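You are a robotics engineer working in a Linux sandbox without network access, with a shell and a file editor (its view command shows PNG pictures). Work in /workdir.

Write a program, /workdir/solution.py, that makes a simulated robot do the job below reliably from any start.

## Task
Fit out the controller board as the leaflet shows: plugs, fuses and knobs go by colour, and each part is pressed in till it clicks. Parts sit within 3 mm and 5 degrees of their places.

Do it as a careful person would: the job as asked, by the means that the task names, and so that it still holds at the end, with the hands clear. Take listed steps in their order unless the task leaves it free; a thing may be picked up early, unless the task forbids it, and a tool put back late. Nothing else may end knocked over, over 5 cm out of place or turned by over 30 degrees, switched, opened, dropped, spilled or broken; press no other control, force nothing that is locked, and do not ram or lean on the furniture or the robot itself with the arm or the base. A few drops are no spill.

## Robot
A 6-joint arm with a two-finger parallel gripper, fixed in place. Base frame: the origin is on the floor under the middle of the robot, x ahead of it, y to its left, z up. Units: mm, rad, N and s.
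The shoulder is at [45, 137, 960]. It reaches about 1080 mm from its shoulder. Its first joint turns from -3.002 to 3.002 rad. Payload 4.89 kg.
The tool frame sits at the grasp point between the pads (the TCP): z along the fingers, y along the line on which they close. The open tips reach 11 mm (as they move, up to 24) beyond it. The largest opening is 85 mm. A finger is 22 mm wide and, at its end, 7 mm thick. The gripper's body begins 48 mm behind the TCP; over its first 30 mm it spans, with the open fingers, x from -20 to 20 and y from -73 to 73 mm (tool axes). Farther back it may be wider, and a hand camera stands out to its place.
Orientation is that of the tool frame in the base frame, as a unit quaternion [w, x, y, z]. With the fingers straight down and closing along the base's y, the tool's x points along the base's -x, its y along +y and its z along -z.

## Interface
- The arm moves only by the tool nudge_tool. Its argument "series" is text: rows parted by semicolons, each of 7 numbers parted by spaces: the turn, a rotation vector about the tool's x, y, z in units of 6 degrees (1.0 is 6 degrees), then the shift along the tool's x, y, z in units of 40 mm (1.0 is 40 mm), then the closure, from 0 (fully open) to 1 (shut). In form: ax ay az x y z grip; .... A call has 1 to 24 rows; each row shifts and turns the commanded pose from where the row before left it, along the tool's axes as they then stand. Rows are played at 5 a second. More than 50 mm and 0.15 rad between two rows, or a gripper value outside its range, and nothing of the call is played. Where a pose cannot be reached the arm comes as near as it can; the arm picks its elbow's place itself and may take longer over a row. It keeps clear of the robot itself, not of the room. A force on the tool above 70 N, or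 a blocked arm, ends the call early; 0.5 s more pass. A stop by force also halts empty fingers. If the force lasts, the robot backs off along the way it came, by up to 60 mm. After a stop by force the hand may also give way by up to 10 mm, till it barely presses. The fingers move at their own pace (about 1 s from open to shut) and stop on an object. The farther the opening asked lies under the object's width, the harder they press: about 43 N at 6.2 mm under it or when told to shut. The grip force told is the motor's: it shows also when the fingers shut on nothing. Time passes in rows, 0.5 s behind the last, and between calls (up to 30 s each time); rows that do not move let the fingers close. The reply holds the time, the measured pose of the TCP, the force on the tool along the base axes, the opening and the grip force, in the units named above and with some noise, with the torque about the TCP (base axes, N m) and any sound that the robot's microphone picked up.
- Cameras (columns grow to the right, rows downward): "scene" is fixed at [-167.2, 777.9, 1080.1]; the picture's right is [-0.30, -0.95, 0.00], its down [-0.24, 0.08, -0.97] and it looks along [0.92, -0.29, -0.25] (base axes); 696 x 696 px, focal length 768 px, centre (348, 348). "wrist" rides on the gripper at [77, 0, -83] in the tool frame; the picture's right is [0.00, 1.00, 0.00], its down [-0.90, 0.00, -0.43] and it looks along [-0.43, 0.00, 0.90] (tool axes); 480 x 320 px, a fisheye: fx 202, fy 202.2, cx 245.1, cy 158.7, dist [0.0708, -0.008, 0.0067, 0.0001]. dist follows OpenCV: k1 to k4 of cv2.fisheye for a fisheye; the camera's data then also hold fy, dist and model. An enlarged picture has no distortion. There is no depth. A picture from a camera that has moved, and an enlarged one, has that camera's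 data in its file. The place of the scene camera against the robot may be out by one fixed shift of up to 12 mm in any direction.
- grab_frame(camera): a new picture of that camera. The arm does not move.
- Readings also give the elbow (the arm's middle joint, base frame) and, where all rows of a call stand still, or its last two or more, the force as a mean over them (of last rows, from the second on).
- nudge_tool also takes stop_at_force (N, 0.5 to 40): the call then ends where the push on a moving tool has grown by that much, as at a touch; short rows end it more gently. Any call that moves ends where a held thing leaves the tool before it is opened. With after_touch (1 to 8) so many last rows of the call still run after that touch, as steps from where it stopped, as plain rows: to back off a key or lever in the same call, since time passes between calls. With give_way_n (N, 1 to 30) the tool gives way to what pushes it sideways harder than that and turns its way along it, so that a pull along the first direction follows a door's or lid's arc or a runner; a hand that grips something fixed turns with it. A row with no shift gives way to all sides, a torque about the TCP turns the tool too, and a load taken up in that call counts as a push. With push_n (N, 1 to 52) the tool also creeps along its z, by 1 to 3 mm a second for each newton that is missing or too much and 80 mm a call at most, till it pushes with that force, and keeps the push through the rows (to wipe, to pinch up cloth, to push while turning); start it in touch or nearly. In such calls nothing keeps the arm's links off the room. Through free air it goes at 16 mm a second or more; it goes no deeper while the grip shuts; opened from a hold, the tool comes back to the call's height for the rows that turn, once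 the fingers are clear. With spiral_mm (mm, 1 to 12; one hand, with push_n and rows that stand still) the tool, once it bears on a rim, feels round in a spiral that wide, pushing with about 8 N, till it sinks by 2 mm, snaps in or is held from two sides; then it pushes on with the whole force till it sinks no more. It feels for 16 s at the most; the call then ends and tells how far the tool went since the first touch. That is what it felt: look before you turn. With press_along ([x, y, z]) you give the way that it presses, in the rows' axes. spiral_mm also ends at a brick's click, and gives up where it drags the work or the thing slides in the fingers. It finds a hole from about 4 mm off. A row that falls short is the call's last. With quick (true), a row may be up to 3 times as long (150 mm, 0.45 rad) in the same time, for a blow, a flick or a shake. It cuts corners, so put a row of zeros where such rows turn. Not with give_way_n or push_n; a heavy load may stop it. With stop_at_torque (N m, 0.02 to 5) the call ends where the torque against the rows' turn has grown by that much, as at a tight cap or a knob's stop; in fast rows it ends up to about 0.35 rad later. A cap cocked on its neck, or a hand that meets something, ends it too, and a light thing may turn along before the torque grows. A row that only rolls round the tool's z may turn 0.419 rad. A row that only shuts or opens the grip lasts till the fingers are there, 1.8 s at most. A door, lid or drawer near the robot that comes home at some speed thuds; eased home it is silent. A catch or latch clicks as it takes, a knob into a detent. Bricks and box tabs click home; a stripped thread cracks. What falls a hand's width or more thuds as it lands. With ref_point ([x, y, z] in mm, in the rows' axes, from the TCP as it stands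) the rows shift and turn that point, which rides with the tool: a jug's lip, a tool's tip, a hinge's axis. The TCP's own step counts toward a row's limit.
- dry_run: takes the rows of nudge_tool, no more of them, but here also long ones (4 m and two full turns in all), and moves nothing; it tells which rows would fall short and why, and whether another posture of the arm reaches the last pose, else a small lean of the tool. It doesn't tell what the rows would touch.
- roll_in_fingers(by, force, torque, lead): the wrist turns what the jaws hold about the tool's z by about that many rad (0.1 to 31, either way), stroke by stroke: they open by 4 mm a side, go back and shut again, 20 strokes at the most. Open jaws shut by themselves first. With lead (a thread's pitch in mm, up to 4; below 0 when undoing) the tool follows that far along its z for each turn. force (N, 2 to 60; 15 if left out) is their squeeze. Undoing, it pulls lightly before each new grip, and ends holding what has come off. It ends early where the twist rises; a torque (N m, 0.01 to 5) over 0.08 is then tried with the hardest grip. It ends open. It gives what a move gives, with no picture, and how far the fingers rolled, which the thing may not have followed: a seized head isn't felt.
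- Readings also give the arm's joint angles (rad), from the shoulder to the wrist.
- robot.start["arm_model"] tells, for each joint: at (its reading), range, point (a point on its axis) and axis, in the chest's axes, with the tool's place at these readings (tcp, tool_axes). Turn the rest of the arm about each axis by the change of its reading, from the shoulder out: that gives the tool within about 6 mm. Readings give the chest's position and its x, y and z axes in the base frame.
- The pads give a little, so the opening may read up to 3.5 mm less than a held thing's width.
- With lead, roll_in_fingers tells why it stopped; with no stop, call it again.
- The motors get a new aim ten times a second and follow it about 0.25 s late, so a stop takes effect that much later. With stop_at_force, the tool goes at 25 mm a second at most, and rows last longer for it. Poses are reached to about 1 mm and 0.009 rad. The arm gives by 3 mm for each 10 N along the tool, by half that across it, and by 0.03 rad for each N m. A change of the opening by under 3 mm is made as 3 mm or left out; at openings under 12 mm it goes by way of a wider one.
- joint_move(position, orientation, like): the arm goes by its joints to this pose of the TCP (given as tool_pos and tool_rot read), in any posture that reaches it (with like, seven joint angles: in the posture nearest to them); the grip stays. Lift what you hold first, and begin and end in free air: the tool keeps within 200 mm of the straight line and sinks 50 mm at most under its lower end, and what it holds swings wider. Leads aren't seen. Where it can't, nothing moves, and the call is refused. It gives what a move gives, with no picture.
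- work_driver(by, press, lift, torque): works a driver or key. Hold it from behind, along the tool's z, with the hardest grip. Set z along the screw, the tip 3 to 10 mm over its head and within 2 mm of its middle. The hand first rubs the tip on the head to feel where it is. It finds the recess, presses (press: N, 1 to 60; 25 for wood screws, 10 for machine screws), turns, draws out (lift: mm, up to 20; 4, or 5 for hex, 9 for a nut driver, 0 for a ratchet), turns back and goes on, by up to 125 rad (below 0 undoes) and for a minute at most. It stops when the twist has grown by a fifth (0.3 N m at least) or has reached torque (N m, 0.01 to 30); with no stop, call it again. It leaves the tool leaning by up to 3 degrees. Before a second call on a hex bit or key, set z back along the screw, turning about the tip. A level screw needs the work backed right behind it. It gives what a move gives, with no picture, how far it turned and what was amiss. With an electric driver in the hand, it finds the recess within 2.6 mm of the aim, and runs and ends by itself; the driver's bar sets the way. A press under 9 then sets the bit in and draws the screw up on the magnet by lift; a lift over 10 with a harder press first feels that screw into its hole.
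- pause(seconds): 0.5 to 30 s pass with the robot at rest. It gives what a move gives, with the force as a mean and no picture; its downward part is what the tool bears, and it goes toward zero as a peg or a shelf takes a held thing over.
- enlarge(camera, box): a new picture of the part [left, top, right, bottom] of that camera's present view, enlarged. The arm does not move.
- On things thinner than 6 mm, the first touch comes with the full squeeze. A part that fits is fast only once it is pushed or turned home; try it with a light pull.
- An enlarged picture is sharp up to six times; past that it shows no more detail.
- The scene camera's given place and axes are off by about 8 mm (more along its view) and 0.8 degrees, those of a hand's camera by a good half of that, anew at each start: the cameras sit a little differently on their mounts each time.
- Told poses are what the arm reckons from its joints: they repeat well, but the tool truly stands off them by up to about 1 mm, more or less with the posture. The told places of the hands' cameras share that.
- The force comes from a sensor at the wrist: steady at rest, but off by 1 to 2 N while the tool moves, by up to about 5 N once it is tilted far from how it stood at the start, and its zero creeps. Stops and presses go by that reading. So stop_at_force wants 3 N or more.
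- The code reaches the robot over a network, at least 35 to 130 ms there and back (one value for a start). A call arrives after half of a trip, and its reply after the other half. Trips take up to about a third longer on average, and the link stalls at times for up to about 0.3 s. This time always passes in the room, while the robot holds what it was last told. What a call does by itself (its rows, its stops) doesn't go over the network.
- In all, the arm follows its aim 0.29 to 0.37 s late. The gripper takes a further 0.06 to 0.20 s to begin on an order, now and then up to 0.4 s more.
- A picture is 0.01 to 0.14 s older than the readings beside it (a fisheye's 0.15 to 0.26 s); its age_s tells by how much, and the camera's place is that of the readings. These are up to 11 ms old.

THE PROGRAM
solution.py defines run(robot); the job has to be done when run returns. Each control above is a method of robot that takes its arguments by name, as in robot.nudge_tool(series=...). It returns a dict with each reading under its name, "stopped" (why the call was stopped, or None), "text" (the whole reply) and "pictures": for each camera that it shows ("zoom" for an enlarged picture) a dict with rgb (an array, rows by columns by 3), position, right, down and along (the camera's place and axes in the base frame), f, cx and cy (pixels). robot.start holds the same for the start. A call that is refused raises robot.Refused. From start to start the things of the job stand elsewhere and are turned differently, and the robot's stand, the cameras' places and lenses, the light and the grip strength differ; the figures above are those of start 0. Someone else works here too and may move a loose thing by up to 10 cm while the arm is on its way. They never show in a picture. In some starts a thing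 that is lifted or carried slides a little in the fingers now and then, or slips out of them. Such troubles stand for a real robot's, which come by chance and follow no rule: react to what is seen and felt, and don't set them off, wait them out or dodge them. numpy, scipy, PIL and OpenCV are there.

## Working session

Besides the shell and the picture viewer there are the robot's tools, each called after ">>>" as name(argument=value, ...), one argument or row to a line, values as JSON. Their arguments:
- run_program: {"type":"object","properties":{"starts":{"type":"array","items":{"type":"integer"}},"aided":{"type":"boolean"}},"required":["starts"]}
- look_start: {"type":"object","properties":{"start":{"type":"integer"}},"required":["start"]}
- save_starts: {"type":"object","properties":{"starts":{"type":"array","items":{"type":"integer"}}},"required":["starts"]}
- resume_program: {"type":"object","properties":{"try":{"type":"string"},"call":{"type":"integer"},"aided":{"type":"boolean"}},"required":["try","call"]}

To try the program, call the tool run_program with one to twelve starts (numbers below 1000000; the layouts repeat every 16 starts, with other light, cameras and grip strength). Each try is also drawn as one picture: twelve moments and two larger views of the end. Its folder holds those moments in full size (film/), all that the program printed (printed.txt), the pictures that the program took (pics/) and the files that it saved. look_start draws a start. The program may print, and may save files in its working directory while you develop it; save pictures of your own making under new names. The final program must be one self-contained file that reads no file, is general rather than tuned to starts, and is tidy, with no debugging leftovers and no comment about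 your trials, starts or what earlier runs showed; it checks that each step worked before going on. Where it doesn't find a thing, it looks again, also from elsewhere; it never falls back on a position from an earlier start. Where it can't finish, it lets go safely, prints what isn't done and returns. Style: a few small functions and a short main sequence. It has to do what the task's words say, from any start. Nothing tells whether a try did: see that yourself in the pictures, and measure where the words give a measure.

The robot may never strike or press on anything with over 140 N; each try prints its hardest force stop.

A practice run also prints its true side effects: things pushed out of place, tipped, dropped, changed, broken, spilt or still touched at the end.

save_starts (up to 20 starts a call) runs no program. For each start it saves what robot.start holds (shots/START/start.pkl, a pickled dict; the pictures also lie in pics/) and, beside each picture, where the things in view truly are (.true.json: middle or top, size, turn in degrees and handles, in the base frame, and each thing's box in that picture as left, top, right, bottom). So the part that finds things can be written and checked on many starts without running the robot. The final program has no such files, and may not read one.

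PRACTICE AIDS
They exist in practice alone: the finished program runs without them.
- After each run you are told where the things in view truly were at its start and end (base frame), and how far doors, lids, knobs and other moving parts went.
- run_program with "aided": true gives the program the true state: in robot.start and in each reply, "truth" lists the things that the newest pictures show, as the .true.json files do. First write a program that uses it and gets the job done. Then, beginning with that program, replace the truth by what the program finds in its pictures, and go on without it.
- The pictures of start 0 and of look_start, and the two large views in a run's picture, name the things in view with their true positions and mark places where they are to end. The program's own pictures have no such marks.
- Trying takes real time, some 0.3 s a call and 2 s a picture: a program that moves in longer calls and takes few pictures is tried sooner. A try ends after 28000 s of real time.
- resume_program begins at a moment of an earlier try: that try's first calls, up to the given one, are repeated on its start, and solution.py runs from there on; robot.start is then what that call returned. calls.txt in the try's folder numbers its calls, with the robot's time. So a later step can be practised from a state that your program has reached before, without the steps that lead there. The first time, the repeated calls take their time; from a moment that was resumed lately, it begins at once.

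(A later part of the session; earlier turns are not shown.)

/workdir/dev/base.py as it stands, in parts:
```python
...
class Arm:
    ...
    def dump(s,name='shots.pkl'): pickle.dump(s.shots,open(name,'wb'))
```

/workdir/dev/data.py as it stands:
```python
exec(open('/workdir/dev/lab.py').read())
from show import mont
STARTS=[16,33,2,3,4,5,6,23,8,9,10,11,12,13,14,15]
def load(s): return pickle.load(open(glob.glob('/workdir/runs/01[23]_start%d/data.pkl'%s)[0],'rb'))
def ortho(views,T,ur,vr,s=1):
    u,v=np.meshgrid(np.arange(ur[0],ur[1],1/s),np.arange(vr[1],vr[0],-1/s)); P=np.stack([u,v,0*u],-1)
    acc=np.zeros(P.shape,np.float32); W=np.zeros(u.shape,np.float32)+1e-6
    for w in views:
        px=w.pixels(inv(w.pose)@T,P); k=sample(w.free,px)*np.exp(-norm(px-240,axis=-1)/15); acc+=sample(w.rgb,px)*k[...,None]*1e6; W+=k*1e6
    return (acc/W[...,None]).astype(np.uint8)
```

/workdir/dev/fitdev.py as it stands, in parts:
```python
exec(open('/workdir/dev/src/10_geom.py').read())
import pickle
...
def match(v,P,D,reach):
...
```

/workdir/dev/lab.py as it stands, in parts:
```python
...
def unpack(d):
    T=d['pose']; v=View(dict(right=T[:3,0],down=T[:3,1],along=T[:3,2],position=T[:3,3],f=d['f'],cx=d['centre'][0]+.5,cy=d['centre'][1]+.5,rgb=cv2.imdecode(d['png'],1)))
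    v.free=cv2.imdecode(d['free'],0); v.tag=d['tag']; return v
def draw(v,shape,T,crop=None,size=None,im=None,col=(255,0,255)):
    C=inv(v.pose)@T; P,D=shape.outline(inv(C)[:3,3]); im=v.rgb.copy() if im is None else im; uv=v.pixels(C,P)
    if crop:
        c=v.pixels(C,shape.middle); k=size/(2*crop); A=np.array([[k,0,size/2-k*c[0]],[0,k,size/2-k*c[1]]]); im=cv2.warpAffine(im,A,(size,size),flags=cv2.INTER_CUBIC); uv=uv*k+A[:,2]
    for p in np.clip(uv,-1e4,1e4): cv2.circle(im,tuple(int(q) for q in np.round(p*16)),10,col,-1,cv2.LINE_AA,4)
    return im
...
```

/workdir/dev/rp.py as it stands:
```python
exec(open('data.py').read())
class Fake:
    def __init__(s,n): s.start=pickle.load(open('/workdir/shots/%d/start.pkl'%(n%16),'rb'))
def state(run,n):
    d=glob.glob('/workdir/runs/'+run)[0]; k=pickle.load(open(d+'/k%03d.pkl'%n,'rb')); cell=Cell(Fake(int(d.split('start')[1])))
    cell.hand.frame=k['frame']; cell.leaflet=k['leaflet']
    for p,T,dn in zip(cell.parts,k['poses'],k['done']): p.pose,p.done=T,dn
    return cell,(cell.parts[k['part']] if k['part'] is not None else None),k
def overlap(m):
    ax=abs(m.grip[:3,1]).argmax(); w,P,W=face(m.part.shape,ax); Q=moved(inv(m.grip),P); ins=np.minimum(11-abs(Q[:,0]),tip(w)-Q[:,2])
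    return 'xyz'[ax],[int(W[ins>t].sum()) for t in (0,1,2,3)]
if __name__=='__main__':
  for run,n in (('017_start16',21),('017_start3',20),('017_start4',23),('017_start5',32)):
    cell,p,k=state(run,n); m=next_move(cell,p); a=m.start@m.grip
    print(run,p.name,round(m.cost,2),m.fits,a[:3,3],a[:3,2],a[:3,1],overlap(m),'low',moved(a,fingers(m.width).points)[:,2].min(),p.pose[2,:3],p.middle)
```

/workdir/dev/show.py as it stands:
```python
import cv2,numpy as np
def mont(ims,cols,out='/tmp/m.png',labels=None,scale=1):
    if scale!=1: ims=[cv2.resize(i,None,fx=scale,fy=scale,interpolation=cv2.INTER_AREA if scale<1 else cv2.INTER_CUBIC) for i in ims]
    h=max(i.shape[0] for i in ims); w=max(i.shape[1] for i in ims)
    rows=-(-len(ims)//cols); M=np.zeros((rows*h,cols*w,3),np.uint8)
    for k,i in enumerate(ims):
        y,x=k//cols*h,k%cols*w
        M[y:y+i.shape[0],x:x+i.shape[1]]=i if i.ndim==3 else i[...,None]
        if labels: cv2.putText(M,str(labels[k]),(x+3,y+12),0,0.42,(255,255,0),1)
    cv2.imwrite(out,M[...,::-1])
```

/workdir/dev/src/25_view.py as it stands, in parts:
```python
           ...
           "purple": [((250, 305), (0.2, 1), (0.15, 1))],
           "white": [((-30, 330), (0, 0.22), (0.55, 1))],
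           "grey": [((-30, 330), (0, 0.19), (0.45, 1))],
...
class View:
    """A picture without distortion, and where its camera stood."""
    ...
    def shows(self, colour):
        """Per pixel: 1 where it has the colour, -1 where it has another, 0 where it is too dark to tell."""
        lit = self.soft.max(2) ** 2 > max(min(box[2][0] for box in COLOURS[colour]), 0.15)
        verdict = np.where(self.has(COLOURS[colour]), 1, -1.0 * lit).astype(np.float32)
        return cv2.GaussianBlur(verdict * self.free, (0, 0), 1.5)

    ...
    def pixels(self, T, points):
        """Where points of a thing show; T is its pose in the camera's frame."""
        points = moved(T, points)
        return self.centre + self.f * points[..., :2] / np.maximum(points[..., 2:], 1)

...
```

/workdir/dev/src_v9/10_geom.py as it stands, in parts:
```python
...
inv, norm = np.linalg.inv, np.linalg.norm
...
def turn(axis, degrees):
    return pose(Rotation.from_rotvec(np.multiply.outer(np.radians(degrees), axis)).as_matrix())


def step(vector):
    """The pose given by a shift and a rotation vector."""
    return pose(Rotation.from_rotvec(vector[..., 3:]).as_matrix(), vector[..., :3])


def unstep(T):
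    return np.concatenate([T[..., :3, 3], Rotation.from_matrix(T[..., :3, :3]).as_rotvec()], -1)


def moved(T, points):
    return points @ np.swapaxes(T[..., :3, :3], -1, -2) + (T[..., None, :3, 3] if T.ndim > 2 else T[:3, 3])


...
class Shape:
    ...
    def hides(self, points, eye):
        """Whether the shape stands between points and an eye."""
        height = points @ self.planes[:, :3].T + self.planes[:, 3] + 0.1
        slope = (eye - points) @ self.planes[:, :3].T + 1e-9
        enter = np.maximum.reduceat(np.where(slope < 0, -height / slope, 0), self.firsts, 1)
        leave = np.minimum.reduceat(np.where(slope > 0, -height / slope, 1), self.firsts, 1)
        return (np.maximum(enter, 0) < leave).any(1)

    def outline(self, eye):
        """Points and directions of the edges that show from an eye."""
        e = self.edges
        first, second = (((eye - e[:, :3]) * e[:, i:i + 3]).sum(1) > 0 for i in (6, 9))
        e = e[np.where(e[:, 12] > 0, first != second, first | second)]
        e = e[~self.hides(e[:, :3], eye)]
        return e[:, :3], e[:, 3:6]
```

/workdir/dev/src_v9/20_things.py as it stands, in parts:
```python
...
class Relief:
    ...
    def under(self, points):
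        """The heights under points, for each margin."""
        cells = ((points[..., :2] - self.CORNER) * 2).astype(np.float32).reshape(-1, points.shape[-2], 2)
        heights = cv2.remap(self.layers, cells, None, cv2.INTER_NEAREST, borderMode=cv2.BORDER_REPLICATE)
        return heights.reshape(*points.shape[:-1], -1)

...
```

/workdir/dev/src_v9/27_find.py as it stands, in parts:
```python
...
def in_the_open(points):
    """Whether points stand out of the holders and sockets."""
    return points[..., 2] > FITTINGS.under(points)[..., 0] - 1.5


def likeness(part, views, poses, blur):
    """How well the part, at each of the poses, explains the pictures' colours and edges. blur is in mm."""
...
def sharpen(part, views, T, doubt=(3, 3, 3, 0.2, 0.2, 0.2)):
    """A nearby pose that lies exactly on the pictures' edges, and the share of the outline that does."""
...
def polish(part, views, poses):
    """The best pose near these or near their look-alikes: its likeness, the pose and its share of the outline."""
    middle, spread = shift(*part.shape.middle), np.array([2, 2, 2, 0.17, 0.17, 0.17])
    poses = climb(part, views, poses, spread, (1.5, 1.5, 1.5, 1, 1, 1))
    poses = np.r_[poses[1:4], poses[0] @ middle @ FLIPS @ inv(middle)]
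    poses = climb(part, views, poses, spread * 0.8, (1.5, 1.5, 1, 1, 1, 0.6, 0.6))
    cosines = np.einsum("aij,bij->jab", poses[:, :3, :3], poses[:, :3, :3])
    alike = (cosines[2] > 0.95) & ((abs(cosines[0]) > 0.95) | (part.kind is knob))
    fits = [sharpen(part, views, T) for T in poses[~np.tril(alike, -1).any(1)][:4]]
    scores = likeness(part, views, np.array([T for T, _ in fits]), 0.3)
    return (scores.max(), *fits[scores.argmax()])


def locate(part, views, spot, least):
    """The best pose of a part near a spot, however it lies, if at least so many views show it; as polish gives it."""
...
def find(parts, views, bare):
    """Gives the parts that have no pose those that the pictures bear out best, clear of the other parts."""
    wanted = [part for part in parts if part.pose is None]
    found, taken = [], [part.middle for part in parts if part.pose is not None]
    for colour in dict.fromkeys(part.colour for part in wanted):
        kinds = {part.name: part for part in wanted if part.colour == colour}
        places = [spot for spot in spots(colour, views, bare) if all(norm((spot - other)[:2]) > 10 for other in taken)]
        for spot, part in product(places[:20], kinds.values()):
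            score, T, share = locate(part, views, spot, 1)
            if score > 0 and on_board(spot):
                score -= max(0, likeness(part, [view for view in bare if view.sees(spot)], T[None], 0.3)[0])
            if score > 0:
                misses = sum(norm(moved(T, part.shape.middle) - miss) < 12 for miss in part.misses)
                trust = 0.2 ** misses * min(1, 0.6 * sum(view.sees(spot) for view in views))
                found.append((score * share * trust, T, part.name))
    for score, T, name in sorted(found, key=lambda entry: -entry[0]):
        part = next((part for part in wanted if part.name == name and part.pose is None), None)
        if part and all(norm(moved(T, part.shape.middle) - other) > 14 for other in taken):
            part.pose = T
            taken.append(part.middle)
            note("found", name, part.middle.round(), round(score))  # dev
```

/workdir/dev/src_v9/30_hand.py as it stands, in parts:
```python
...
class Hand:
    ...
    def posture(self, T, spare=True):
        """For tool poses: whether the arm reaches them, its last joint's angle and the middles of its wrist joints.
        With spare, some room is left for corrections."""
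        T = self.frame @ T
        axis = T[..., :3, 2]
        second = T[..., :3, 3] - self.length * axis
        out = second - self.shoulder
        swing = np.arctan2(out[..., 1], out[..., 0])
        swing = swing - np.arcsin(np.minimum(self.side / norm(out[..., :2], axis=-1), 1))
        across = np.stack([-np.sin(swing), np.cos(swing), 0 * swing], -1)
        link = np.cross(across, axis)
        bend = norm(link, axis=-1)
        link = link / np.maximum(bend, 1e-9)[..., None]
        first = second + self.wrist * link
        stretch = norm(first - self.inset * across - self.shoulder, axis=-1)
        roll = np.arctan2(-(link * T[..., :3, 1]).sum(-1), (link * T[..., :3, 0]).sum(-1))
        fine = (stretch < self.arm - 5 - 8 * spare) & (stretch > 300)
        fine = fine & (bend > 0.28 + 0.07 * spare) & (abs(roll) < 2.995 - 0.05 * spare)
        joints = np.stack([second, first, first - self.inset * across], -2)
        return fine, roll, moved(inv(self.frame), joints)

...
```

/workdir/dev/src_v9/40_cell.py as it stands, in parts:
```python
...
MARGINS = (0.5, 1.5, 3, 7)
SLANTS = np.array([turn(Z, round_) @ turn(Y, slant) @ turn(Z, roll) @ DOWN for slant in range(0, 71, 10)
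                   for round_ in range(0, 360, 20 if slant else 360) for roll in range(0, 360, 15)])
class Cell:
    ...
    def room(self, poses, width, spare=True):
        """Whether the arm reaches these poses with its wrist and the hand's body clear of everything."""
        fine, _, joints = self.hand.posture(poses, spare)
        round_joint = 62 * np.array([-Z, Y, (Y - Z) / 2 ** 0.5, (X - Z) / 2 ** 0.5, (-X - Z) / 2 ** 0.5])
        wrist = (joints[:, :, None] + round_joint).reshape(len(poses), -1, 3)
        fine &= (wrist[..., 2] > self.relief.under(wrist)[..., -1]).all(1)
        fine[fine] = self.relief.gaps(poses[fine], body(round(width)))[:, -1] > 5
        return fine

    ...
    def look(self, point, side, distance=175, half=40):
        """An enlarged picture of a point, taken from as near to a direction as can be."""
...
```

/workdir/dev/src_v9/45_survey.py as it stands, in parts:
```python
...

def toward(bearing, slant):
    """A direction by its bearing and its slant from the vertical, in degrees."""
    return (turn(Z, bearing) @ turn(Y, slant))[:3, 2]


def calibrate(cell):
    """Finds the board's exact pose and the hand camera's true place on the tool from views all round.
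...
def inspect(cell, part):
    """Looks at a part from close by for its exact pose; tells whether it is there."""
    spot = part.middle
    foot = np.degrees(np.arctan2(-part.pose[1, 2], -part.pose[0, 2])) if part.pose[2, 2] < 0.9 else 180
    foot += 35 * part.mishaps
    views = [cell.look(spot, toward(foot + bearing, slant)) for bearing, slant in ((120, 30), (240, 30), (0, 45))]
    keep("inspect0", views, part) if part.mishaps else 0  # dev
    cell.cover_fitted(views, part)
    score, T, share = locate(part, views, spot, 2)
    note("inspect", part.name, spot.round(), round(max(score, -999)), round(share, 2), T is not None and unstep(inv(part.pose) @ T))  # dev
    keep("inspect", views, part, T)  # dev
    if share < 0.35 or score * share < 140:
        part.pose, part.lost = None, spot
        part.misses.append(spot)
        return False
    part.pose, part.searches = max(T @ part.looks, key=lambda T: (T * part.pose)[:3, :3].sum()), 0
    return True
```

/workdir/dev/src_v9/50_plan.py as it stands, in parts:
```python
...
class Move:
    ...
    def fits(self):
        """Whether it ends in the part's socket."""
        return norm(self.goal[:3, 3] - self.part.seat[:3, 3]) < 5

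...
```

View /workdir/runs/026_start246/film.png

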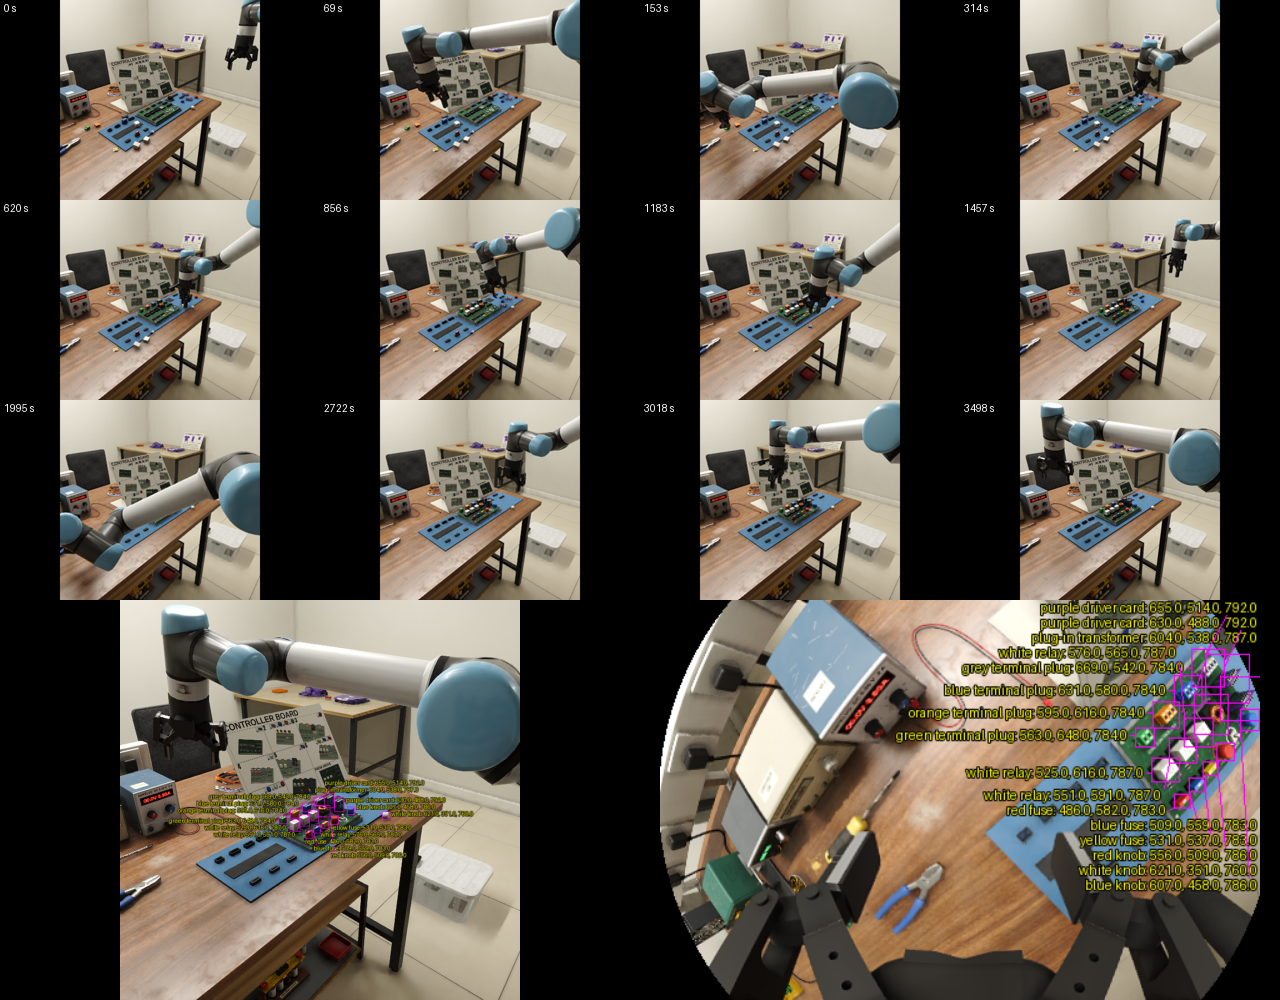

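```bash
cd /workdir/dev; export OMP_NUM_THREADS=1 OPENBLAS_NUM_THREADS=1; cat > /tmp/k2.py <<'E'
exec(open('rp.py').read().split("if __name__")[0])
cell,p,k=state('026_start246',123)
k0=pickle.load(open('/workdir/runs/026_start246/k122.pkl','rb'))
cell.map()
class H(Hand):
    pose=k0['hand']
    width=85.
    def follow(s,poses,rest=2,**o):
        s.path=np.array(poses); s.pose=s.path[-1]
    def open_to(s,w): pass
cell.hand.__class__=H; h=cell.hand
cell.picture=lambda *a:None
st=h.robot.start; m=st['arm_model']; print(np.array(m['point']).round(),np.array(m['axis']).round(2),m['tcp'],st['elbow'],h.side,h.inset,h.shoulder,h.arm,h.wrist,h.length)
pts=np.array(m['point']+[m['tcp']]); across=np.array(m['axis'][1]); print('offsets',(pts-pts[0])@across)
pts-=np.outer((pts-pts[0])@across,across); a,b=norm(pts[1]-pts[3]),norm(pts[3]-pts[4]); print(a,b)
foot=np.degrees(np.arctan2(-p.pose[1,2],-p.pose[0,2])) if p.pose[2,2]<0.9 else 180
foot+=35
L=moved(cell.leaflet,np.array([(x,0,z) for x in np.arange(-210,211,5) for z in np.arange(0,298,5)]))
sh=moved(inv(h.frame),h.shoulder)
for bearing,slant in ((120,30),(240,30),(0,45)):
    cell.look(p.middle,toward(foot+bearing,slant)); print(h.pose[:3,3],h.pose[:3,2],len(h.path))
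for T in h.path:
    f,r,J=h.posture(T); w=J[2]; d=norm(w-sh); u=(w-sh)/d; v=Z-u*u[2]; v/=norm(v); x=(a*a-b*b+d*d)/2/d; el=sh+u*x+v*np.sqrt(a*a-x*x)
    s=np.linspace(0,1,50)[:,None]; F=w+(el-w)*s; D=norm(F[:,None]-L,axis=2).min(1)
    print(T[:3,3],'J',J.round().tolist(),'elbow',el.round(),'min',D.min().round(),(s[D.argmin()]*b).round(),[norm(L-j,axis=1).min().round() for j in J])
E
python3 /tmp/k2.py
```

```text
[[ 60.   0.   0.]
 [ 44. 137.   0.]
 [ 44. 137.   0.]
 [-22.  -3. 417.]
 [362.  43. 355.]
 [348. 169. 355.]
 [447. 180. 255.]] [[ 0.    0.    1.  ]
 [-0.12  0.99  0.  ]
 [ 0.    0.    0.  ]
 [-0.12  0.99  0.  ]
 [ 0.12 -0.99  0.  ]
 [-0.99 -0.12 -0.  ]
 [ 0.   -0.   -1.  ]] [447.4, 180.4, 113.0] [-22.1, -3.2, 1377.1] 133.97555 126.93928000000002 [ 60.05   0.   960.  ] 817.0699583256146 100.00886417025474 242.13382914090099
offsets [  0.   138.05 138.05   7.02   7.04 134.   133.98 133.83]
425.04407928129314 392.02587904432147
[-326.07  186.9    87.57] [-0.29  0.36 -0.89] 8
[-362.93  169.27   78.83] [ 0.21  0.6  -0.77] 8
[-303.39  172.14   49.94] [-0.6   0.62 -0.51] 10
[-362.93  169.27  104.17] J [[-414.0, 23.0, 291.0], [-384.0, -56.0, 237.0], [-265.0, -11.0, 237.0]] elbow [-127. -372.  304.] min 280.0 [0.] [np.float64(382.0), np.float64(387.0), np.float64(280.0)]
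[-354.81  169.66  102.62] J [[-377.0, 20.0, 292.0], [-351.0, -57.0, 234.0], [-231.0, -17.0, 234.0]] elbow [-109. -375.  338.] min 266.0 [0.] [np.float64(356.0), np.float64(364.0), np.float64(266.0)]
[-346.69  170.06  101.06] J [[-340.0, 18.0, 290.0], [-318.0, -57.0, 228.0], [-196.0, -23.0, 228.0]] elbow [ -91. -377.  359.] min 253.0 [0.] [np.float64(329.0), np.float64(340.0), np.float64(253.0)]
[-338.57  170.45   99.51] J [[-303.0, 17.0, 283.0], [-285.0, -57.0, 218.0], [-162.0, -27.0, 218.0]] elbow [ -74. -377.  371.] min 243.0 [0.] [np.float64(303.0), np.float64(317.0), np.float64(243.0)]
[-330.45  170.84   97.95] J [[-267.0, 17.0, 274.0], [-253.0, -55.0, 205.0], [-129.0, -31.0, 205.0]] elbow [ -57. -376.  377.] min 234.0 [0.] [np.float64(277.0), np.float64(293.0), np.float64(234.0)]
[-322.33  171.23   96.39] J [[-232.0, 17.0, 260.0], [-222.0, -52.0, 189.0], [-96.0, -33.0, 189.0]] elbow [ -41. -373.  377.] min 227.0 [0.] [np.float64(252.0), np.float64(269.0), np.float64(227.0)]
[-314.21  171.62   94.84] J [[-199.0, 19.0, 244.0], [-192.0, -48.0, 169.0], [-66.0, -34.0, 169.0]] elbow [ -26. -368.  370.] min 218.0 [0.] [np.float64(229.0), np.float64(245.0), np.float64(218.0)]
[-306.1   172.01   93.28] J [[-169.0, 21.0, 224.0], [-164.0, -42.0, 146.0], [-37.0, -33.0, 146.0]] elbow [ -11. -362.  358.] min 205.0 [0.] [np.float64(206.0), np.float64(220.0), np.float64(205.0)]
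[-303.39  172.14   92.77] J [[-159.0, 22.0, 217.0], [-155.0, -39.0, 138.0], [-28.0, -32.0, 138.0]] elbow [  -6. -359.  352.] min 200.0 [0.] [np.float64(199.0), np.float64(212.0), np.float64(200.0)]
[-303.39  172.14   49.94] J [[-159.0, 22.0, 174.0], [-155.0, -39.0, 95.0], [-28.0, -32.0, 95.0]] elbow [  -7. -350.  323.] min 178.0 [0.] [np.float64(179.0), np.float64(191.0), np.float64(178.0)]
```

```bash
cd /workdir/dev; export OMP_NUM_THREADS=1 OPENBLAS_NUM_THREADS=1; cat > /tmp/idx.py <<'E'
import glob,re,pickle
out=[]
for f in sorted(glob.glob('/workdir/runs/02[0-6]_start*/log.txt')):
    L=open(f).read().split('\n')
    for i,l in enumerate(L):
        m=re.match(r'\s*([\d.]+) inspect (\w+ \w+) \[(.*?)\] (-?\d+) ([\d.]+)',l)
        if m and 'keep' in L[i+1]:
            n=int(L[i+1].split()[2]); nxt=' '.join(x for x in L[i+2:i+40] if re.search('gripped|TROUBLE|found|inspect',x))[:60]
            out.append(dict(run=f.split('/')[3],n=n,name=m[2],score=int(m[4]),share=float(m[5]),ok='gripped' in nxt.split('[')[0]))
pickle.dump(out,open('/tmp/idx.pkl','wb'))
import collections
print(len(out),collections.Counter(o['name'] for o in out))
for nm in sorted({o['name'] for o in out}):
    s=sorted((o['share'],o['score']) for o in out if o['name']==nm and o['ok']); print(nm,len(s),s[:6])
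E
python3 /tmp/idx.py
cat > /tmp/col.py <<'E'
exec(open('data.py').read())
K=kit(); I=pickle.load(open('/tmp/idx.pkl','rb')); R={}
for o in I:
    if not o['ok'] or o['name'] not in ('white knob','white relay','grey plug'): continue
    k=pickle.load(open('/workdir/runs/%s/k%03d.pkl'%(o['run'],o['n']),'rb')); p=K[k['part']]
    for d in k['views']:
        v=unpack(d); hsv=cv2.cvtColor(v.soft**2,cv2.COLOR_RGB2HSV); C=inv(v.pose)@k['T']; eye=inv(C)[:3,3]
        sk=np.concatenate([s for c,s in p.shape.skins]); e=eye-sk[:,:3]; cs=(e*sk[:,3:]).sum(1)/norm(e,axis=1)/norm(sk[:,3:],axis=1)
        sk=sk[(cs>0.3)&~p.shape.hides(sk[:,:3],eye)&in_the_open(moved(k['T'],sk[:,:3])[None])[0]]
        at=v.pixels(C,sk[:,:3]).round().astype(int).clip(0,hsv.shape[0]-1)
        R.setdefault(o['name'],[]).append(hsv[at[:,1],at[:,0]])
        m=np.ones(hsv.shape[:2],np.uint8); cv2.fillConvexPoly(m,cv2.convexHull(v.pixels(C,p.shape.points).astype(np.int32)),0); m=cv2.erode(m,np.ones((15,15)))
        R.setdefault('bg',[]).append(hsv[::12,::12][m[::12,::12]>0])
pickle.dump(R,open('/tmp/col.pkl','wb'))
for nm,r in R.items():
    A=np.concatenate(r); A=A[A[:,2]>0.35]; print(nm,len(A),'permille; rows sat, cols hue')
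    hb=[0,15,22,27,31,35,39,44,52,70,180,215,260,360]; sb=[0,.1,.18,.22,.26,.3,.35,.4,.5,1.01]
    print('      ',hb); H=np.histogram2d(A[:,1],A[:,0],[sb,hb])[0]/len(A)*1000
    for s,h in zip(sb,H): print('%.2f'%s,' '.join('%5.1f'%x for x in h))
E
python3 /tmp/col.py
```

```text
1421 Counter({'white relay': 300, 'purple card': 179, 'red fuse': 116, 'blue fuse': 109, 'green plug': 106, 'yellow fuse': 99, 'white knob': 89, 'blue plug': 82, 'grey plug': 82, 'copper transformer': 78, 'orange plug': 76, 'red knob': 53, 'blue knob': 52})
blue fuse 105 [(0.62, 610), (0.63, 583), (0.63, 732), (0.64, 498), (0.64, 652), (0.65, 424)]
blue knob 52 [(0.49, 723), (0.52, 699), (0.53, 620), (0.53, 680), (0.53, 699), (0.53, 705)]
blue plug 67 [(0.59, 1086), (0.63, 765), (0.64, 845), (0.64, 884), (0.67, 1201), (0.68, 611)]
copper transformer 69 [(0.59, 678), (0.59, 850), (0.61, 752), (0.62, 689), (0.62, 743), (0.62, 923)]
green plug 90 [(0.57, 869), (0.58, 934), (0.61, 632), (0.61, 814), (0.63, 883), (0.63, 888)]
grey plug 66 [(0.58, 1275), (0.62, 1090), (0.64, 1023), (0.64, 1222), (0.64, 1253), (0.64, 1267)]
orange plug 74 [(0.56, 985), (0.58, 880), (0.62, 1050), (0.64, 983), (0.65, 964), (0.66, 961)]
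purple card 173 [(0.5, 658), (0.56, 709), (0.57, 1507), (0.58, 726), (0.61, 1528), (0.63, 1684)]
red fuse 102 [(0.58, 449), (0.61, 681), (0.66, 520), (0.66, 633), (0.67, 635), (0.68, 443)]
red knob 53 [(0.53, 699), (0.53, 794), (0.53, 828), (0.54, 820), (0.55, 757), (0.58, 717)]
white knob 51 [(0.48, 476), (0.49, 704), (0.51, 720), (0.51, 770), (0.52, 649), (0.52, 684)]
white relay 251 [(0.45, 234), (0.54, 718), (0.55, 1090), (0.57, 622), (0.57, 778), (0.57, 1190)]
yellow fuse 94 [(0.57, 427), (0.63, 567), (0.64, 609), (0.64, 699), (0.65, 678), (0.66, 700)]
grey plug 7962 permille; rows sat, cols hue
       [0, 15, 22, 27, 31, 35, 39, 44, 52, 70, 180, 215, 260, 360]
0.00  23.9  73.2  39.3  22.6  18.1  15.8  16.3  23.4  50.4 119.7 376.5  63.8  36.0
0.10   3.5   6.2   4.3   2.5   0.6   0.5   0.3   2.5   0.5   0.6  44.7   9.8   0.0
0.18   0.8   3.1   0.6   0.0   0.1   0.0   0.0   0.0   0.0   0.0   6.8   1.3   0.0
0.22   0.3   1.8   0.6   0.0   0.0   0.1   0.0   0.0   0.0   0.0   6.2   1.1   0.0
0.26   0.0   0.0   1.1   0.0   0.0   0.0   0.0   0.0   0.0   0.0   8.9   0.9   0.0
0.30   0.0   0.1   0.1   0.0   0.0   0.0   0.1   0.0   0.0   0.0   5.3   1.5   0.0
0.35   0.0   0.1   0.0   0.0   0.0   0.0   0.0   0.0   0.0   0.0   1.0   0.9   0.0
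0.40   0.0   0.1   0.0   0.0   0.0   0.0   0.0   0.0   0.0   0.0   0.0   0.3   0.0
0.50   0.0   0.0   0.1   0.0   0.8   0.9   0.0   0.0   0.0   0.0   0.0   0.0   0.0
bg 1246778 permille; rows sat, cols hue
       [0, 15, 22, 27, 31, 35, 39, 44, 52, 70, 180, 215, 260, 360]
0.00   2.5   3.7   5.3   3.3   1.9   1.2   1.4   2.4   4.1   7.2   6.6   1.8   1.2
0.10   0.9   6.2  14.6   4.9   2.6   1.1   0.9   1.0   0.5   0.8   2.2   0.5   0.0
0.18   0.1   3.2   9.2   2.1   0.5   0.4   0.4   0.2   0.1   0.4   0.7   0.1   0.0
0.22   0.0   2.4   8.8   2.2   0.6   0.1   0.1   0.1   0.0   1.1   0.6   0.1   0.0
0.26   0.0   1.8   8.7   2.8   0.3   0.0   0.0   0.0   0.0   2.1   0.8   0.1   0.1
0.30   0.0   1.4  11.2   4.8   0.3   0.0   0.0   0.0   0.0   3.0  14.3   0.1   0.1
0.35   0.1   1.1  11.2   6.8   0.2   0.0   0.0   0.0   0.0   3.2  67.0   0.1   0.1
0.40   0.3   2.6  35.9  30.3   0.7   0.0   0.0   0.1   0.0   7.9 399.0   0.3   0.3
0.50   2.3   5.4  92.2  36.6   0.7   0.2   0.4   0.9   0.0   5.7 119.6   2.4   1.7
white relay 35221 permille; rows sat, cols hue
       [0, 15, 22, 27, 31, 35, 39, 44, 52, 70, 180, 215, 260, 360]
0.00   9.4  14.6  11.8  11.9  27.4  42.8  53.3  75.9 162.5 269.4  67.1  24.3  33.7
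0.10   0.0   0.4   1.5   8.4  11.3  18.0  15.8  18.7   8.4   2.4  22.2   3.3   0.0
0.18   0.0   0.0   0.8   2.4   6.3   5.4   1.8   0.8   0.2   0.4   4.1   0.6   0.0
0.22   0.0   0.0   1.0   2.6   5.7   3.3   1.2   0.5   0.1   0.1   2.1   0.5   0.0
0.26   0.0   0.0   0.7   3.1   4.5   1.6   0.6   0.4   0.0   0.1   1.4   0.2   0.0
0.30   0.0   0.0   1.3   5.0   4.3   2.0   0.6   0.4   0.0   0.0   0.2   0.3   0.0
0.35   0.0   0.0   1.6   5.1   2.4   0.4   0.5   0.2   0.0   0.0   0.0   0.1   0.0
0.40   0.0   0.0   1.0   1.3   0.4   0.5   0.7   0.3   0.0   0.2   0.0   0.1   0.0
0.50   0.0   0.0   0.2   0.3   0.5   0.5   0.8   0.2   0.0   0.1   1.0   0.5   0.0
white knob 2399 permille; rows sat, cols hue
       [0, 15, 22, 27, 31, 35, 39, 44, 52, 70, 180, 215, 260, 360]
0.00  15.4  25.4  20.4  12.5  27.1  32.5  62.9  85.0 214.3 250.9  66.7  38.8  82.1
0.10   0.0   0.0   0.4   3.3  10.0   7.5   8.3  16.7   2.5   0.0   0.0   0.0   0.0
0.18   0.0   0.0   0.0   0.0   0.8   0.0   0.4   0.0   0.0   0.0   0.0   0.0   0.0
0.22   0.0   0.0   0.0   0.4   0.4   0.0   0.0   0.0   0.0   0.0   0.0   0.0   0.0
0.26   0.0   0.0   0.0   1.3   0.8   0.0   0.0   0.0   0.0   0.0   0.0   0.0   0.0
0.30   0.0   0.0   0.0   8.8   1.3   0.0   0.0   0.0   0.0   0.0   0.0   0.0   0.0
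0.35   0.0   0.0   0.0   2.5   0.0   0.0   0.0   0.0   0.0   0.0   0.0   0.0   0.0
0.40   0.0   0.0   0.0   0.4   0.0   0.0   0.0   0.0   0.0   0.0   0.0   0.0   0.0
0.50   0.0   0.0   0.0   0.0   0.0   0.0   0.0   0.0   0.0   0.0   0.0   0.0   0.0
```

```bash
cd /workdir/dev; export OMP_NUM_THREADS=1 OPENBLAS_NUM_THREADS=1; python3 - <<'E'
import re
f='src/27_find.py'; s=open(f).read()
s=s.replace('''    """The best pose near these or near their look-alikes: its likeness, the pose and its share of the outline."""''',
'''    """The best pose near these, their look-alikes and the last one known: its likeness, the pose and its share of
    the outline."""''')
s=s.replace('''    fits = [sharpen(part, views, T) for T in poses[~np.tril(alike, -1).any(1)][:4]]
    scores = likeness(part, views, np.array([T for T, _ in fits]), 0.3)
    return (scores.max(), *fits[scores.argmax()])
''','''    poses = [*poses[~np.tril(alike, -1).any(1)][:4], part.pose]
    poses, shares = zip(*(sharpen(part, views, T) for T in poses if T is not None))
    scores = likeness(part, views, np.array(poses), 0.3)
    return max(zip(scores, poses, shares), key=lambda fit: fit[0] * fit[2])
''')
open(f,'w').write(s)
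E
cat > /tmp/k3.py <<'E'
exec(open('rp.py').read().split("if __name__")[0])
cell,p,k=state('026_start246',92)
V=[unpack(d) for d in k['views']]
hsv=cv2.cvtColor(V[1].soft**2,cv2.COLOR_RGB2HSV); 
S,_=sharpen(p,V,p.pose); at=V[1].pixels(inv(V[1].pose)@S,np.array([[0,0,16.],[4,0,16],[-4,0,16],[0,4,16]])).astype(int); print(hsv[at[:,1],at[:,0]])
prior=p.pose
for box in (None,((29,60),(0,0.38),(0.55,1)),((27,60),(0,0.38),(0.55,1))):
  if box: COLOURS['white']=[COLOURS['white'][0],box]; View.shows.cache_clear()
  for pr in (prior,None):
    p.pose=pr; out=[]
    for i in range(8):
        sc,T,sh=locate(p,V,moved(prior,p.shape.middle),2); out.append((round(sc),round(float(sh),2),round(float(T[2,2]),2)))
    print(box,pr is not None,out)
E
python3 /tmp/k3.py
```

```text
[[34.03  0.28  0.63]
 [34.72  0.27  0.66]
 [33.34  0.3   0.58]
 [34.53  0.28  0.63]]
None True [(409, 0.57, 0.01), (406, 0.57, 0.01), (406, 0.57, 0.01), (405, 0.57, 0.01), (406, 0.57, 0.01), (409, 0.57, 0.01), (406, 0.57, 0.01), (406, 0.57, 0.01)]
None False [(457, 0.33, -0.28), (458, 0.35, -0.26), (458, 0.34, -0.27), (409, 0.57, 0.01), (459, 0.36, -0.26), (460, 0.35, -0.26), (457, 0.35, -0.26), (409, 0.56, 0.01)]
((29, 60), (0, 0.38), (0.55, 1)) True [(468, 0.57, 0.01), (468, 0.57, 0.01), (468, 0.57, 0.01), (469, 0.57, 0.01), (468, 0.57, 0.01), (468, 0.57, 0.01), (468, 0.57, 0.01), (468, 0.57, 0.01)]
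((29, 60), (0, 0.38), (0.55, 1)) False [(468, 0.57, 0.01), (463, 0.57, 0.01), (464, 0.57, 0.01), (468, 0.57, 0.01), (468, 0.57, 0.01), (468, 0.57, 0.01), (463, 0.57, 0.01), (468, 0.57, 0.01)]
((27, 60), (0, 0.38), (0.55, 1)) True [(469, 0.57, 0.01), (469, 0.57, 0.01), (469, 0.57, 0.01), (469, 0.57, 0.01), (469, 0.57, 0.01), (469, 0.57, 0.01), (469, 0.57, 0.01), (469, 0.57, 0.01)]
((27, 60), (0, 0.38), (0.55, 1)) False [(470, 0.57, 0.01), (470, 0.56, 0.01), (470, 0.57, 0.01), (466, 0.57, 0.01), (470, 0.57, 0.01), (470, 0.57, 0.01), (469, 0.56, 0.01), (467, 0.57, 0.01)]
```

```bash
cd /workdir/dev; export OMP_NUM_THREADS=1 OPENBLAS_NUM_THREADS=1; python3 - <<'E'
def sub(f,a,b):
    s=open(f).read(); assert s.count(a)==1,(f,a); open(f,'w').write(s.replace(a,b))
sub('src/25_view.py','''"white": [((-30, 330), (0, 0.22), (0.55, 1))],''','''"white": [((-30, 330), (0, 0.22), (0.55, 1)), ((30, 60), (0, 0.36), (0.55, 1))],''')
sub('src/27_find.py','trust = 0.2 ** misses','trust = 0.35 ** misses')
sub('src/45_survey.py','foot += 35 * part.mishaps','foot += 35 * (part.mishaps + len(part.misses))')
sub('src/45_survey.py','''def toward(bearing, slant):
    """A direction by its bearing and its slant from the vertical, in degrees."""
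    return (turn(Z, bearing) @ turn(Y, slant))[:3, 2]


''','')
sub('src/10_geom.py','''def step(vector):''','''def toward(bearing, slant):
    """A direction by its bearing and its slant from the vertical, in degrees."""
    return (turn(Z, bearing) @ turn(Y, slant))[:3, 2]


def step(vector):''')
sub('src/40_cell.py','''        round_joint = 62 * np.array([-Z, Y, (Y - Z) / 2 ** 0.5, (X - Z) / 2 ** 0.5, (-X - Z) / 2 ** 0.5])
        wrist = (joints[:, :, None] + round_joint).reshape(len(poses), -1, 3)
        fine &= (wrist[..., 2] > self.relief.under(wrist)[..., -1]).all(1)
''','''        wrist = (joints[:, :, None] + BALL).reshape(len(poses), -1, 3)
        fine &= (wrist[..., 2] > self.relief.under(wrist)[..., -1]).all(1)
''')
sub('src/40_cell.py','''SLANTS = np''','''BALL = 60 * np.array([toward(bearing, slant) for slant, count in ((180, 1), (158, 8), (135, 12), (112, 12), (90, 12))
                      for bearing in np.arange(count) * 360 / count])  # the room that the wrist needs
SLANTS = np''')
sub('src/30_hand.py','''        joints = np.stack([second, first, first - self.inset * across], -2)''','''        joints = np.stack([second, *(first - share * self.inset * across for share in (0, 0.55, 1.1))], -2)''')
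sub('src/30_hand.py','''its last joint's angle and the middles of its wrist joints.''','''its last joint's angle and points along its wrist.''')
E
cat > /tmp/reg.py <<'E'
exec(open('rp.py').read().split("if __name__")[0])
import random
I=[o for o in pickle.load(open('/tmp/idx.pkl','rb'))]; random.seed(1)
I=[o for o in I if o['name']=='white knob' or (o['name']=='white relay' and random.random()<.35) or not o['ok'] or random.random()<.22]
K=kit()
for o in I[int(sys.argv[1])::2]:
    k=pickle.load(open('/workdir/runs/%s/k%03d.pkl'%(o['run'],o['n']),'rb')); p=K[k['part']]; p.pose=k['poses'][k['part']]
    if k['tag']!='inspect' or p.pose is None: continue
    V=[unpack(d) for d in k['views']]; sc,T,sh=locate(p,V,p.middle,2)
    if T is None or k['T'] is None: print(o,'none'); continue
    d=norm(moved(T,p.shape.middle)-moved(k['T'],p.shape.middle)); a=np.degrees(np.arccos(np.clip(T[:3,2]@k['T'][:3,2],-1,1)))
    b=0 if p.kind is knob else min(np.degrees(norm(unstep(inv(k['T'])@T@L)[3:])) for L in p.looks)
    print('DIFF' if d>.8 or max(a,b)>4 else 'same',o['run'],o['n'],o['name'],o['ok'],'old',o['score'],o['share'],'new',round(max(sc,-999)),round(float(sh),2),round(d,1),round(a),round(b),flush=True)
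E
(python3 /tmp/reg.py 0 > /tmp/reg0.txt 2>&1 & python3 /tmp/reg.py 1 > /tmp/reg1.txt 2>&1; wait); cat /tmp/reg?.txt | grep -c same;  cat /tmp/reg?.txt | grep -v same | sort -k5,5 -k2,2
```

```text
451
{'run': '025_start232', 'n': 146, 'name': 'white relay', 'score': -999, 'share': 0.0, 'ok': False} none
{'run': '025_start232', 'n': 167, 'name': 'white relay', 'score': -999, 'share': 0.0, 'ok': False} none
DIFF 020_start208 102 purple card True old 658 0.5 new 447 0.49 7.5 173 174
DIFF 020_start208 99 purple card False old 564 0.47 new 658 0.45 4.0 83 83
DIFF 020_start209 108 purple card False old 338 0.49 new 378 0.54 4.5 0 0
DIFF 020_start209 111 purple card False old 1158 0.72 new 1056 0.89 8.0 180 180
DIFF 020_start213 91 purple card True old 709 0.56 new 353 0.33 3.7 12 12
DIFF 025_start239 97 purple card False old -493 0.19 new -999 0.0 28.1 118 121
DIFF 020_start209 164 blue fuse False old -25 0.22 new -14 0.23 7.7 11 35
DIFF 020_start212 125 red fuse False old -87 0.15 new -154 0.16 13.7 42 43
DIFF 024_start230 83 red fuse False old -152 0.16 new -522 0.0 25.8 53 54
DIFF 020_start208 169 white knob False old 186 0.29 new 189 0.25 13.4 0 0
DIFF 020_start208 172 white knob False old 21 0.14 new -39 0.24 8.8 10 0
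DIFF 020_start211 170 white knob False old 46 0.21 new -999 0.26 9.4 23 0
DIFF 025_start240 100 white knob False old -266 0.13 new -308 0.0 9.3 81 0
DIFF 026_start246 106 white knob False old 74 0.23 new 198 0.22 3.2 12 0
DIFF 026_start246 109 white knob False old 223 0.36 new 122 0.28 15.8 158 0
DIFF 026_start246 112 white knob False old 218 0.28 new 158 0.27 2.2 11 0
DIFF 026_start246 115 white knob False old 306 0.29 new 271 0.41 0.4 177 0
DIFF 026_start246 121 white knob False old -999 0.21 new -999 0.17 3.6 97 0
DIFF 026_start246 124 white knob False old 112 0.24 new 147 0.23 3.2 1 0
DIFF 026_start246 127 white knob False old -999 0.32 new -999 0.32 1.0 0 0
DIFF 026_start246 130 white knob False old 173 0.26 new 165 0.32 4.5 1 0
DIFF 026_start246 133 white knob False old 226 0.17 new 179 0.16 4.0 19 0
DIFF 026_start246 141 white knob False old 131 0.28 new -122 0.04 15.7 162 0
DIFF 026_start246 144 white knob False old 84 0.18 new 115 0.36 11.7 24 0
DIFF 026_start246 147 white knob False old 1 0.23 new 2 0.22 5.6 178 0
DIFF 026_start246 153 white knob False old 343 0.41 new 285 0.39 4.0 179 0
DIFF 026_start246 156 white knob False old 183 0.38 new 192 0.25 8.2 180 0
DIFF 026_start246 159 white knob False old 243 0.25 new 223 0.23 14.9 176 0
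DIFF 026_start246 162 white knob False old 234 0.32 new 218 0.31 13.4 180 0
DIFF 026_start246 165 white knob False old 201 0.32 new 212 0.22 4.5 3 0
DIFF 026_start246 168 white knob False old 170 0.27 new 230 0.26 6.2 178 0
DIFF 026_start246 171 white knob False old 267 0.36 new 355 0.37 8.1 7 0
DIFF 026_start246 180 white knob False old 188 0.3 new 267 0.27 13.2 8 0
DIFF 026_start246 183 white knob False old 141 0.3 new 178 0.32 1.5 5 0
DIFF 026_start246 186 white knob False old 162 0.27 new 153 0.25 3.9 0 0
DIFF 026_start246 92 white knob False old 421 0.28 new 467 0.57 1.1 87 0
DIFF 026_start246 94 white knob False old 244 0.31 new 230 0.35 8.6 178 0
DIFF 026_start246 96 white knob False old 110 0.19 new 101 0.26 1.8 99 0
DIFF 026_start246 98 white knob False old 217 0.35 new -999 0.33 5.7 178 0
DIFF 026_start249 94 white knob False old 205 0.23 new 199 0.3 2.3 81 0
DIFF 020_start208 38 grey plug False old 329 0.31 new -999 0.38 0.9 4 4
DIFF 020_start208 40 grey plug False old 111 0.26 new -999 0.24 5.2 89 90
DIFF 023_start223 5 green plug False old -347 0.19 new -611 0.05 9.0 147 152
DIFF 023_start224 18 grey plug False old 398 0.35 new -999 0.35 7.2 0 0
DIFF 023_start224 21 grey plug False old 323 0.2 new -999 0.24 6.1 0 34
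DIFF 023_start224 24 grey plug False old 322 0.16 new -999 0.23 18.4 148 157
DIFF 023_start227 16 grey plug False old -155 0.03 new -148 0.03 4.1 102 103
DIFF 023_start227 18 grey plug False old -28 0.22 new 27 0.23 13.6 94 94
DIFF 023_start901 5 green plug False old -338 0.14 new -652 0.0 19.9 117 135
DIFF 025_start237 2 green plug False old -369 0.11 new -462 0.07 15.8 96 96
DIFF 026_start254 9 orange plug False old -999 0.29 new -840 0.02 18.3 26 79
DIFF 022_start216 33 white relay False old -121 0.12 new 10 0.11 8.2 3 79
DIFF 025_start232 131 white relay False old 108 0.11 new 139 0.14 2.9 85 85
DIFF 025_start232 133 white relay False old 366 0.25 new 362 0.26 0.8 3 4
DIFF 025_start232 137 white relay False old 350 0.12 new 350 0.12 2.4 0 3
DIFF 025_start232 139 white relay False old 59 0.26 new 50 0.24 7.2 15 54
DIFF 025_start232 152 white relay False old -47 0.22 new -47 0.28 1.9 175 175
DIFF 025_start232 158 white relay False old 528 0.19 new 373 0.32 25.9 95 119
DIFF 025_start232 161 white relay False old 7 0.35 new -9 0.29 11.1 83 83
DIFF 025_start232 164 white relay True old 234 0.45 new 10 0.22 10.2 66 67
DIFF 025_start232 170 white relay False old 85 0.33 new 41 0.24 4.9 158 158
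DIFF 025_start232 176 white relay False old 48 0.34 new 42 0.31 4.4 90 90
DIFF 025_start232 179 white relay False old 179 0.45 new 139 0.45 5.9 93 121
DIFF 025_start232 182 white relay False old 37 0.39 new 63 0.25 11.8 83 106
DIFF 025_start232 185 white relay False old -13 0.2 new -32 0.17 4.8 29 71
DIFF 025_start232 191 white relay False old -28 0.25 new -22 0.2 4.6 7 89
DIFF 025_start232 194 white relay False old 155 0.27 new 170 0.19 24.2 16 90
DIFF 025_start232 41 white relay False old 523 0.21 new 539 0.2 0.9 1 1
DIFF 025_start232 43 white relay False old 368 0.24 new 316 0.18 5.1 5 5
DIFF 025_start232 45 white relay False old 432 0.26 new 496 0.34 7.3 90 118
DIFF 025_start232 47 white relay False old 16 0.25 new 61 0.3 5.3 6 6
DIFF 025_start232 49 white relay False old 116 0.21 new 108 0.21 7.4 100 100
DIFF 025_start232 51 white relay False old 0 0.25 new -105 0.2 7.2 4 21
DIFF 025_start232 53 white relay False old 24 0.37 new 8 0.3 7.7 86 86
DIFF 025_start232 55 white relay False old 163 0.29 new 147 0.24 2.9 4 83
DIFF 025_start232 57 white relay False old 76 0.25 new -30 0.26 5.1 177 177
DIFF 025_start232 59 white relay False old 32 0.21 new 2 0.27 3.7 4 90
DIFF 025_start232 61 white relay False old 269 0.16 new 258 0.21 2.1 88 111
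DIFF 025_start232 63 white relay False old 215 0.14 new 229 0.17 6.6 180 180
DIFF 025_start232 65 white relay False old 18 0.26 new -21 0.2 6.4 86 86
DIFF 025_start232 67 white relay False old 52 0.26 new 92 0.24 8.6 11 11
DIFF 025_start232 71 white relay False old 38 0.18 new 31 0.18 2.3 1 9
DIFF 025_start232 73 white relay False old 173 0.27 new 254 0.28 1.1 6 6
DIFF 025_start232 75 white relay False old -1 0.14 new -15 0.23 2.6 175 175
DIFF 025_start232 77 white relay False old 180 0.34 new 134 0.4 8.2 88 116
DIFF 025_start232 79 white relay False old 228 0.16 new 130 0.28 9.4 91 91
DIFF 025_start232 81 white relay False old 81 0.29 new 105 0.32 9.7 35 36
DIFF 025_start232 83 white relay False old -218 0.14 new -200 0.11 2.6 3 5
DIFF 025_start232 85 white relay False old -144 0.29 new -272 0.18 1.4 14 91
DIFF 025_start232 87 white relay False old 42 0.28 new 27 0.33 10.1 9 90
DIFF 026_start251 28 copper transformer False old -999 0.21 new -999 0.04 4.2 6 41
```

```bash
cd /workdir/dev; export OMP_NUM_THREADS=1 OPENBLAS_NUM_THREADS=1; cat > /tmp/cmp.py <<'E'
exec(open('rp.py').read().split("if __name__")[0])
K=kit(); ims=[]; lab=[]
for run,n in (('020_start208',102),('020_start209',111),('020_start213',91),('025_start232',164)):
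    k=pickle.load(open('/workdir/runs/%s/k%03d.pkl'%(run,n),'rb')); p=K[k['part']]; p.pose=k['poses'][k['part']]
    V=[unpack(d) for d in k['views']]; R=[locate(p,V,p.middle,2) for _ in range(5)]; print(run,[(round(max(r[0],-999)),round(float(r[2]),2)) for r in R],'old now',likeness(p,V,k['T'][None],.3),sharpen(p,V,k['T'])[1])
    T=R[0][1]
    for nm,TT in (('old',k['T']),('new',T)):
        for v in V:
            v=copy.copy(v); v.rgb=(np.sqrt(v.rgb/255.)*255).astype(np.uint8); ims.append(draw(v,p.shape,TT,260,260)); lab.append(nm+' %d'%n)
mont(ims,6,labels=lab)
E
python3 /tmp/cmp.py
```

```text
020_start208 [(737, 0.85), (736, 0.85), (737, 0.85), (739, 0.84), (739, 0.84)] old now [673.97] 0.50159425
020_start209 [(1055, 0.89), (1058, 0.89), (1056, 0.89), (1058, 0.89), (1058, 0.89)] old now [1184.51] 0.7170643
020_start213 [(736, 0.67), (395, 0.43), (548, 0.46), (461, 0.52), (653, 0.61)] old now [695.87] 0.6636102
025_start232 [(19, 0.28), (31, 0.28), (21, 0.27), (11, 0.36), (79, 0.38)] old now [119.81] 0.36786348
```

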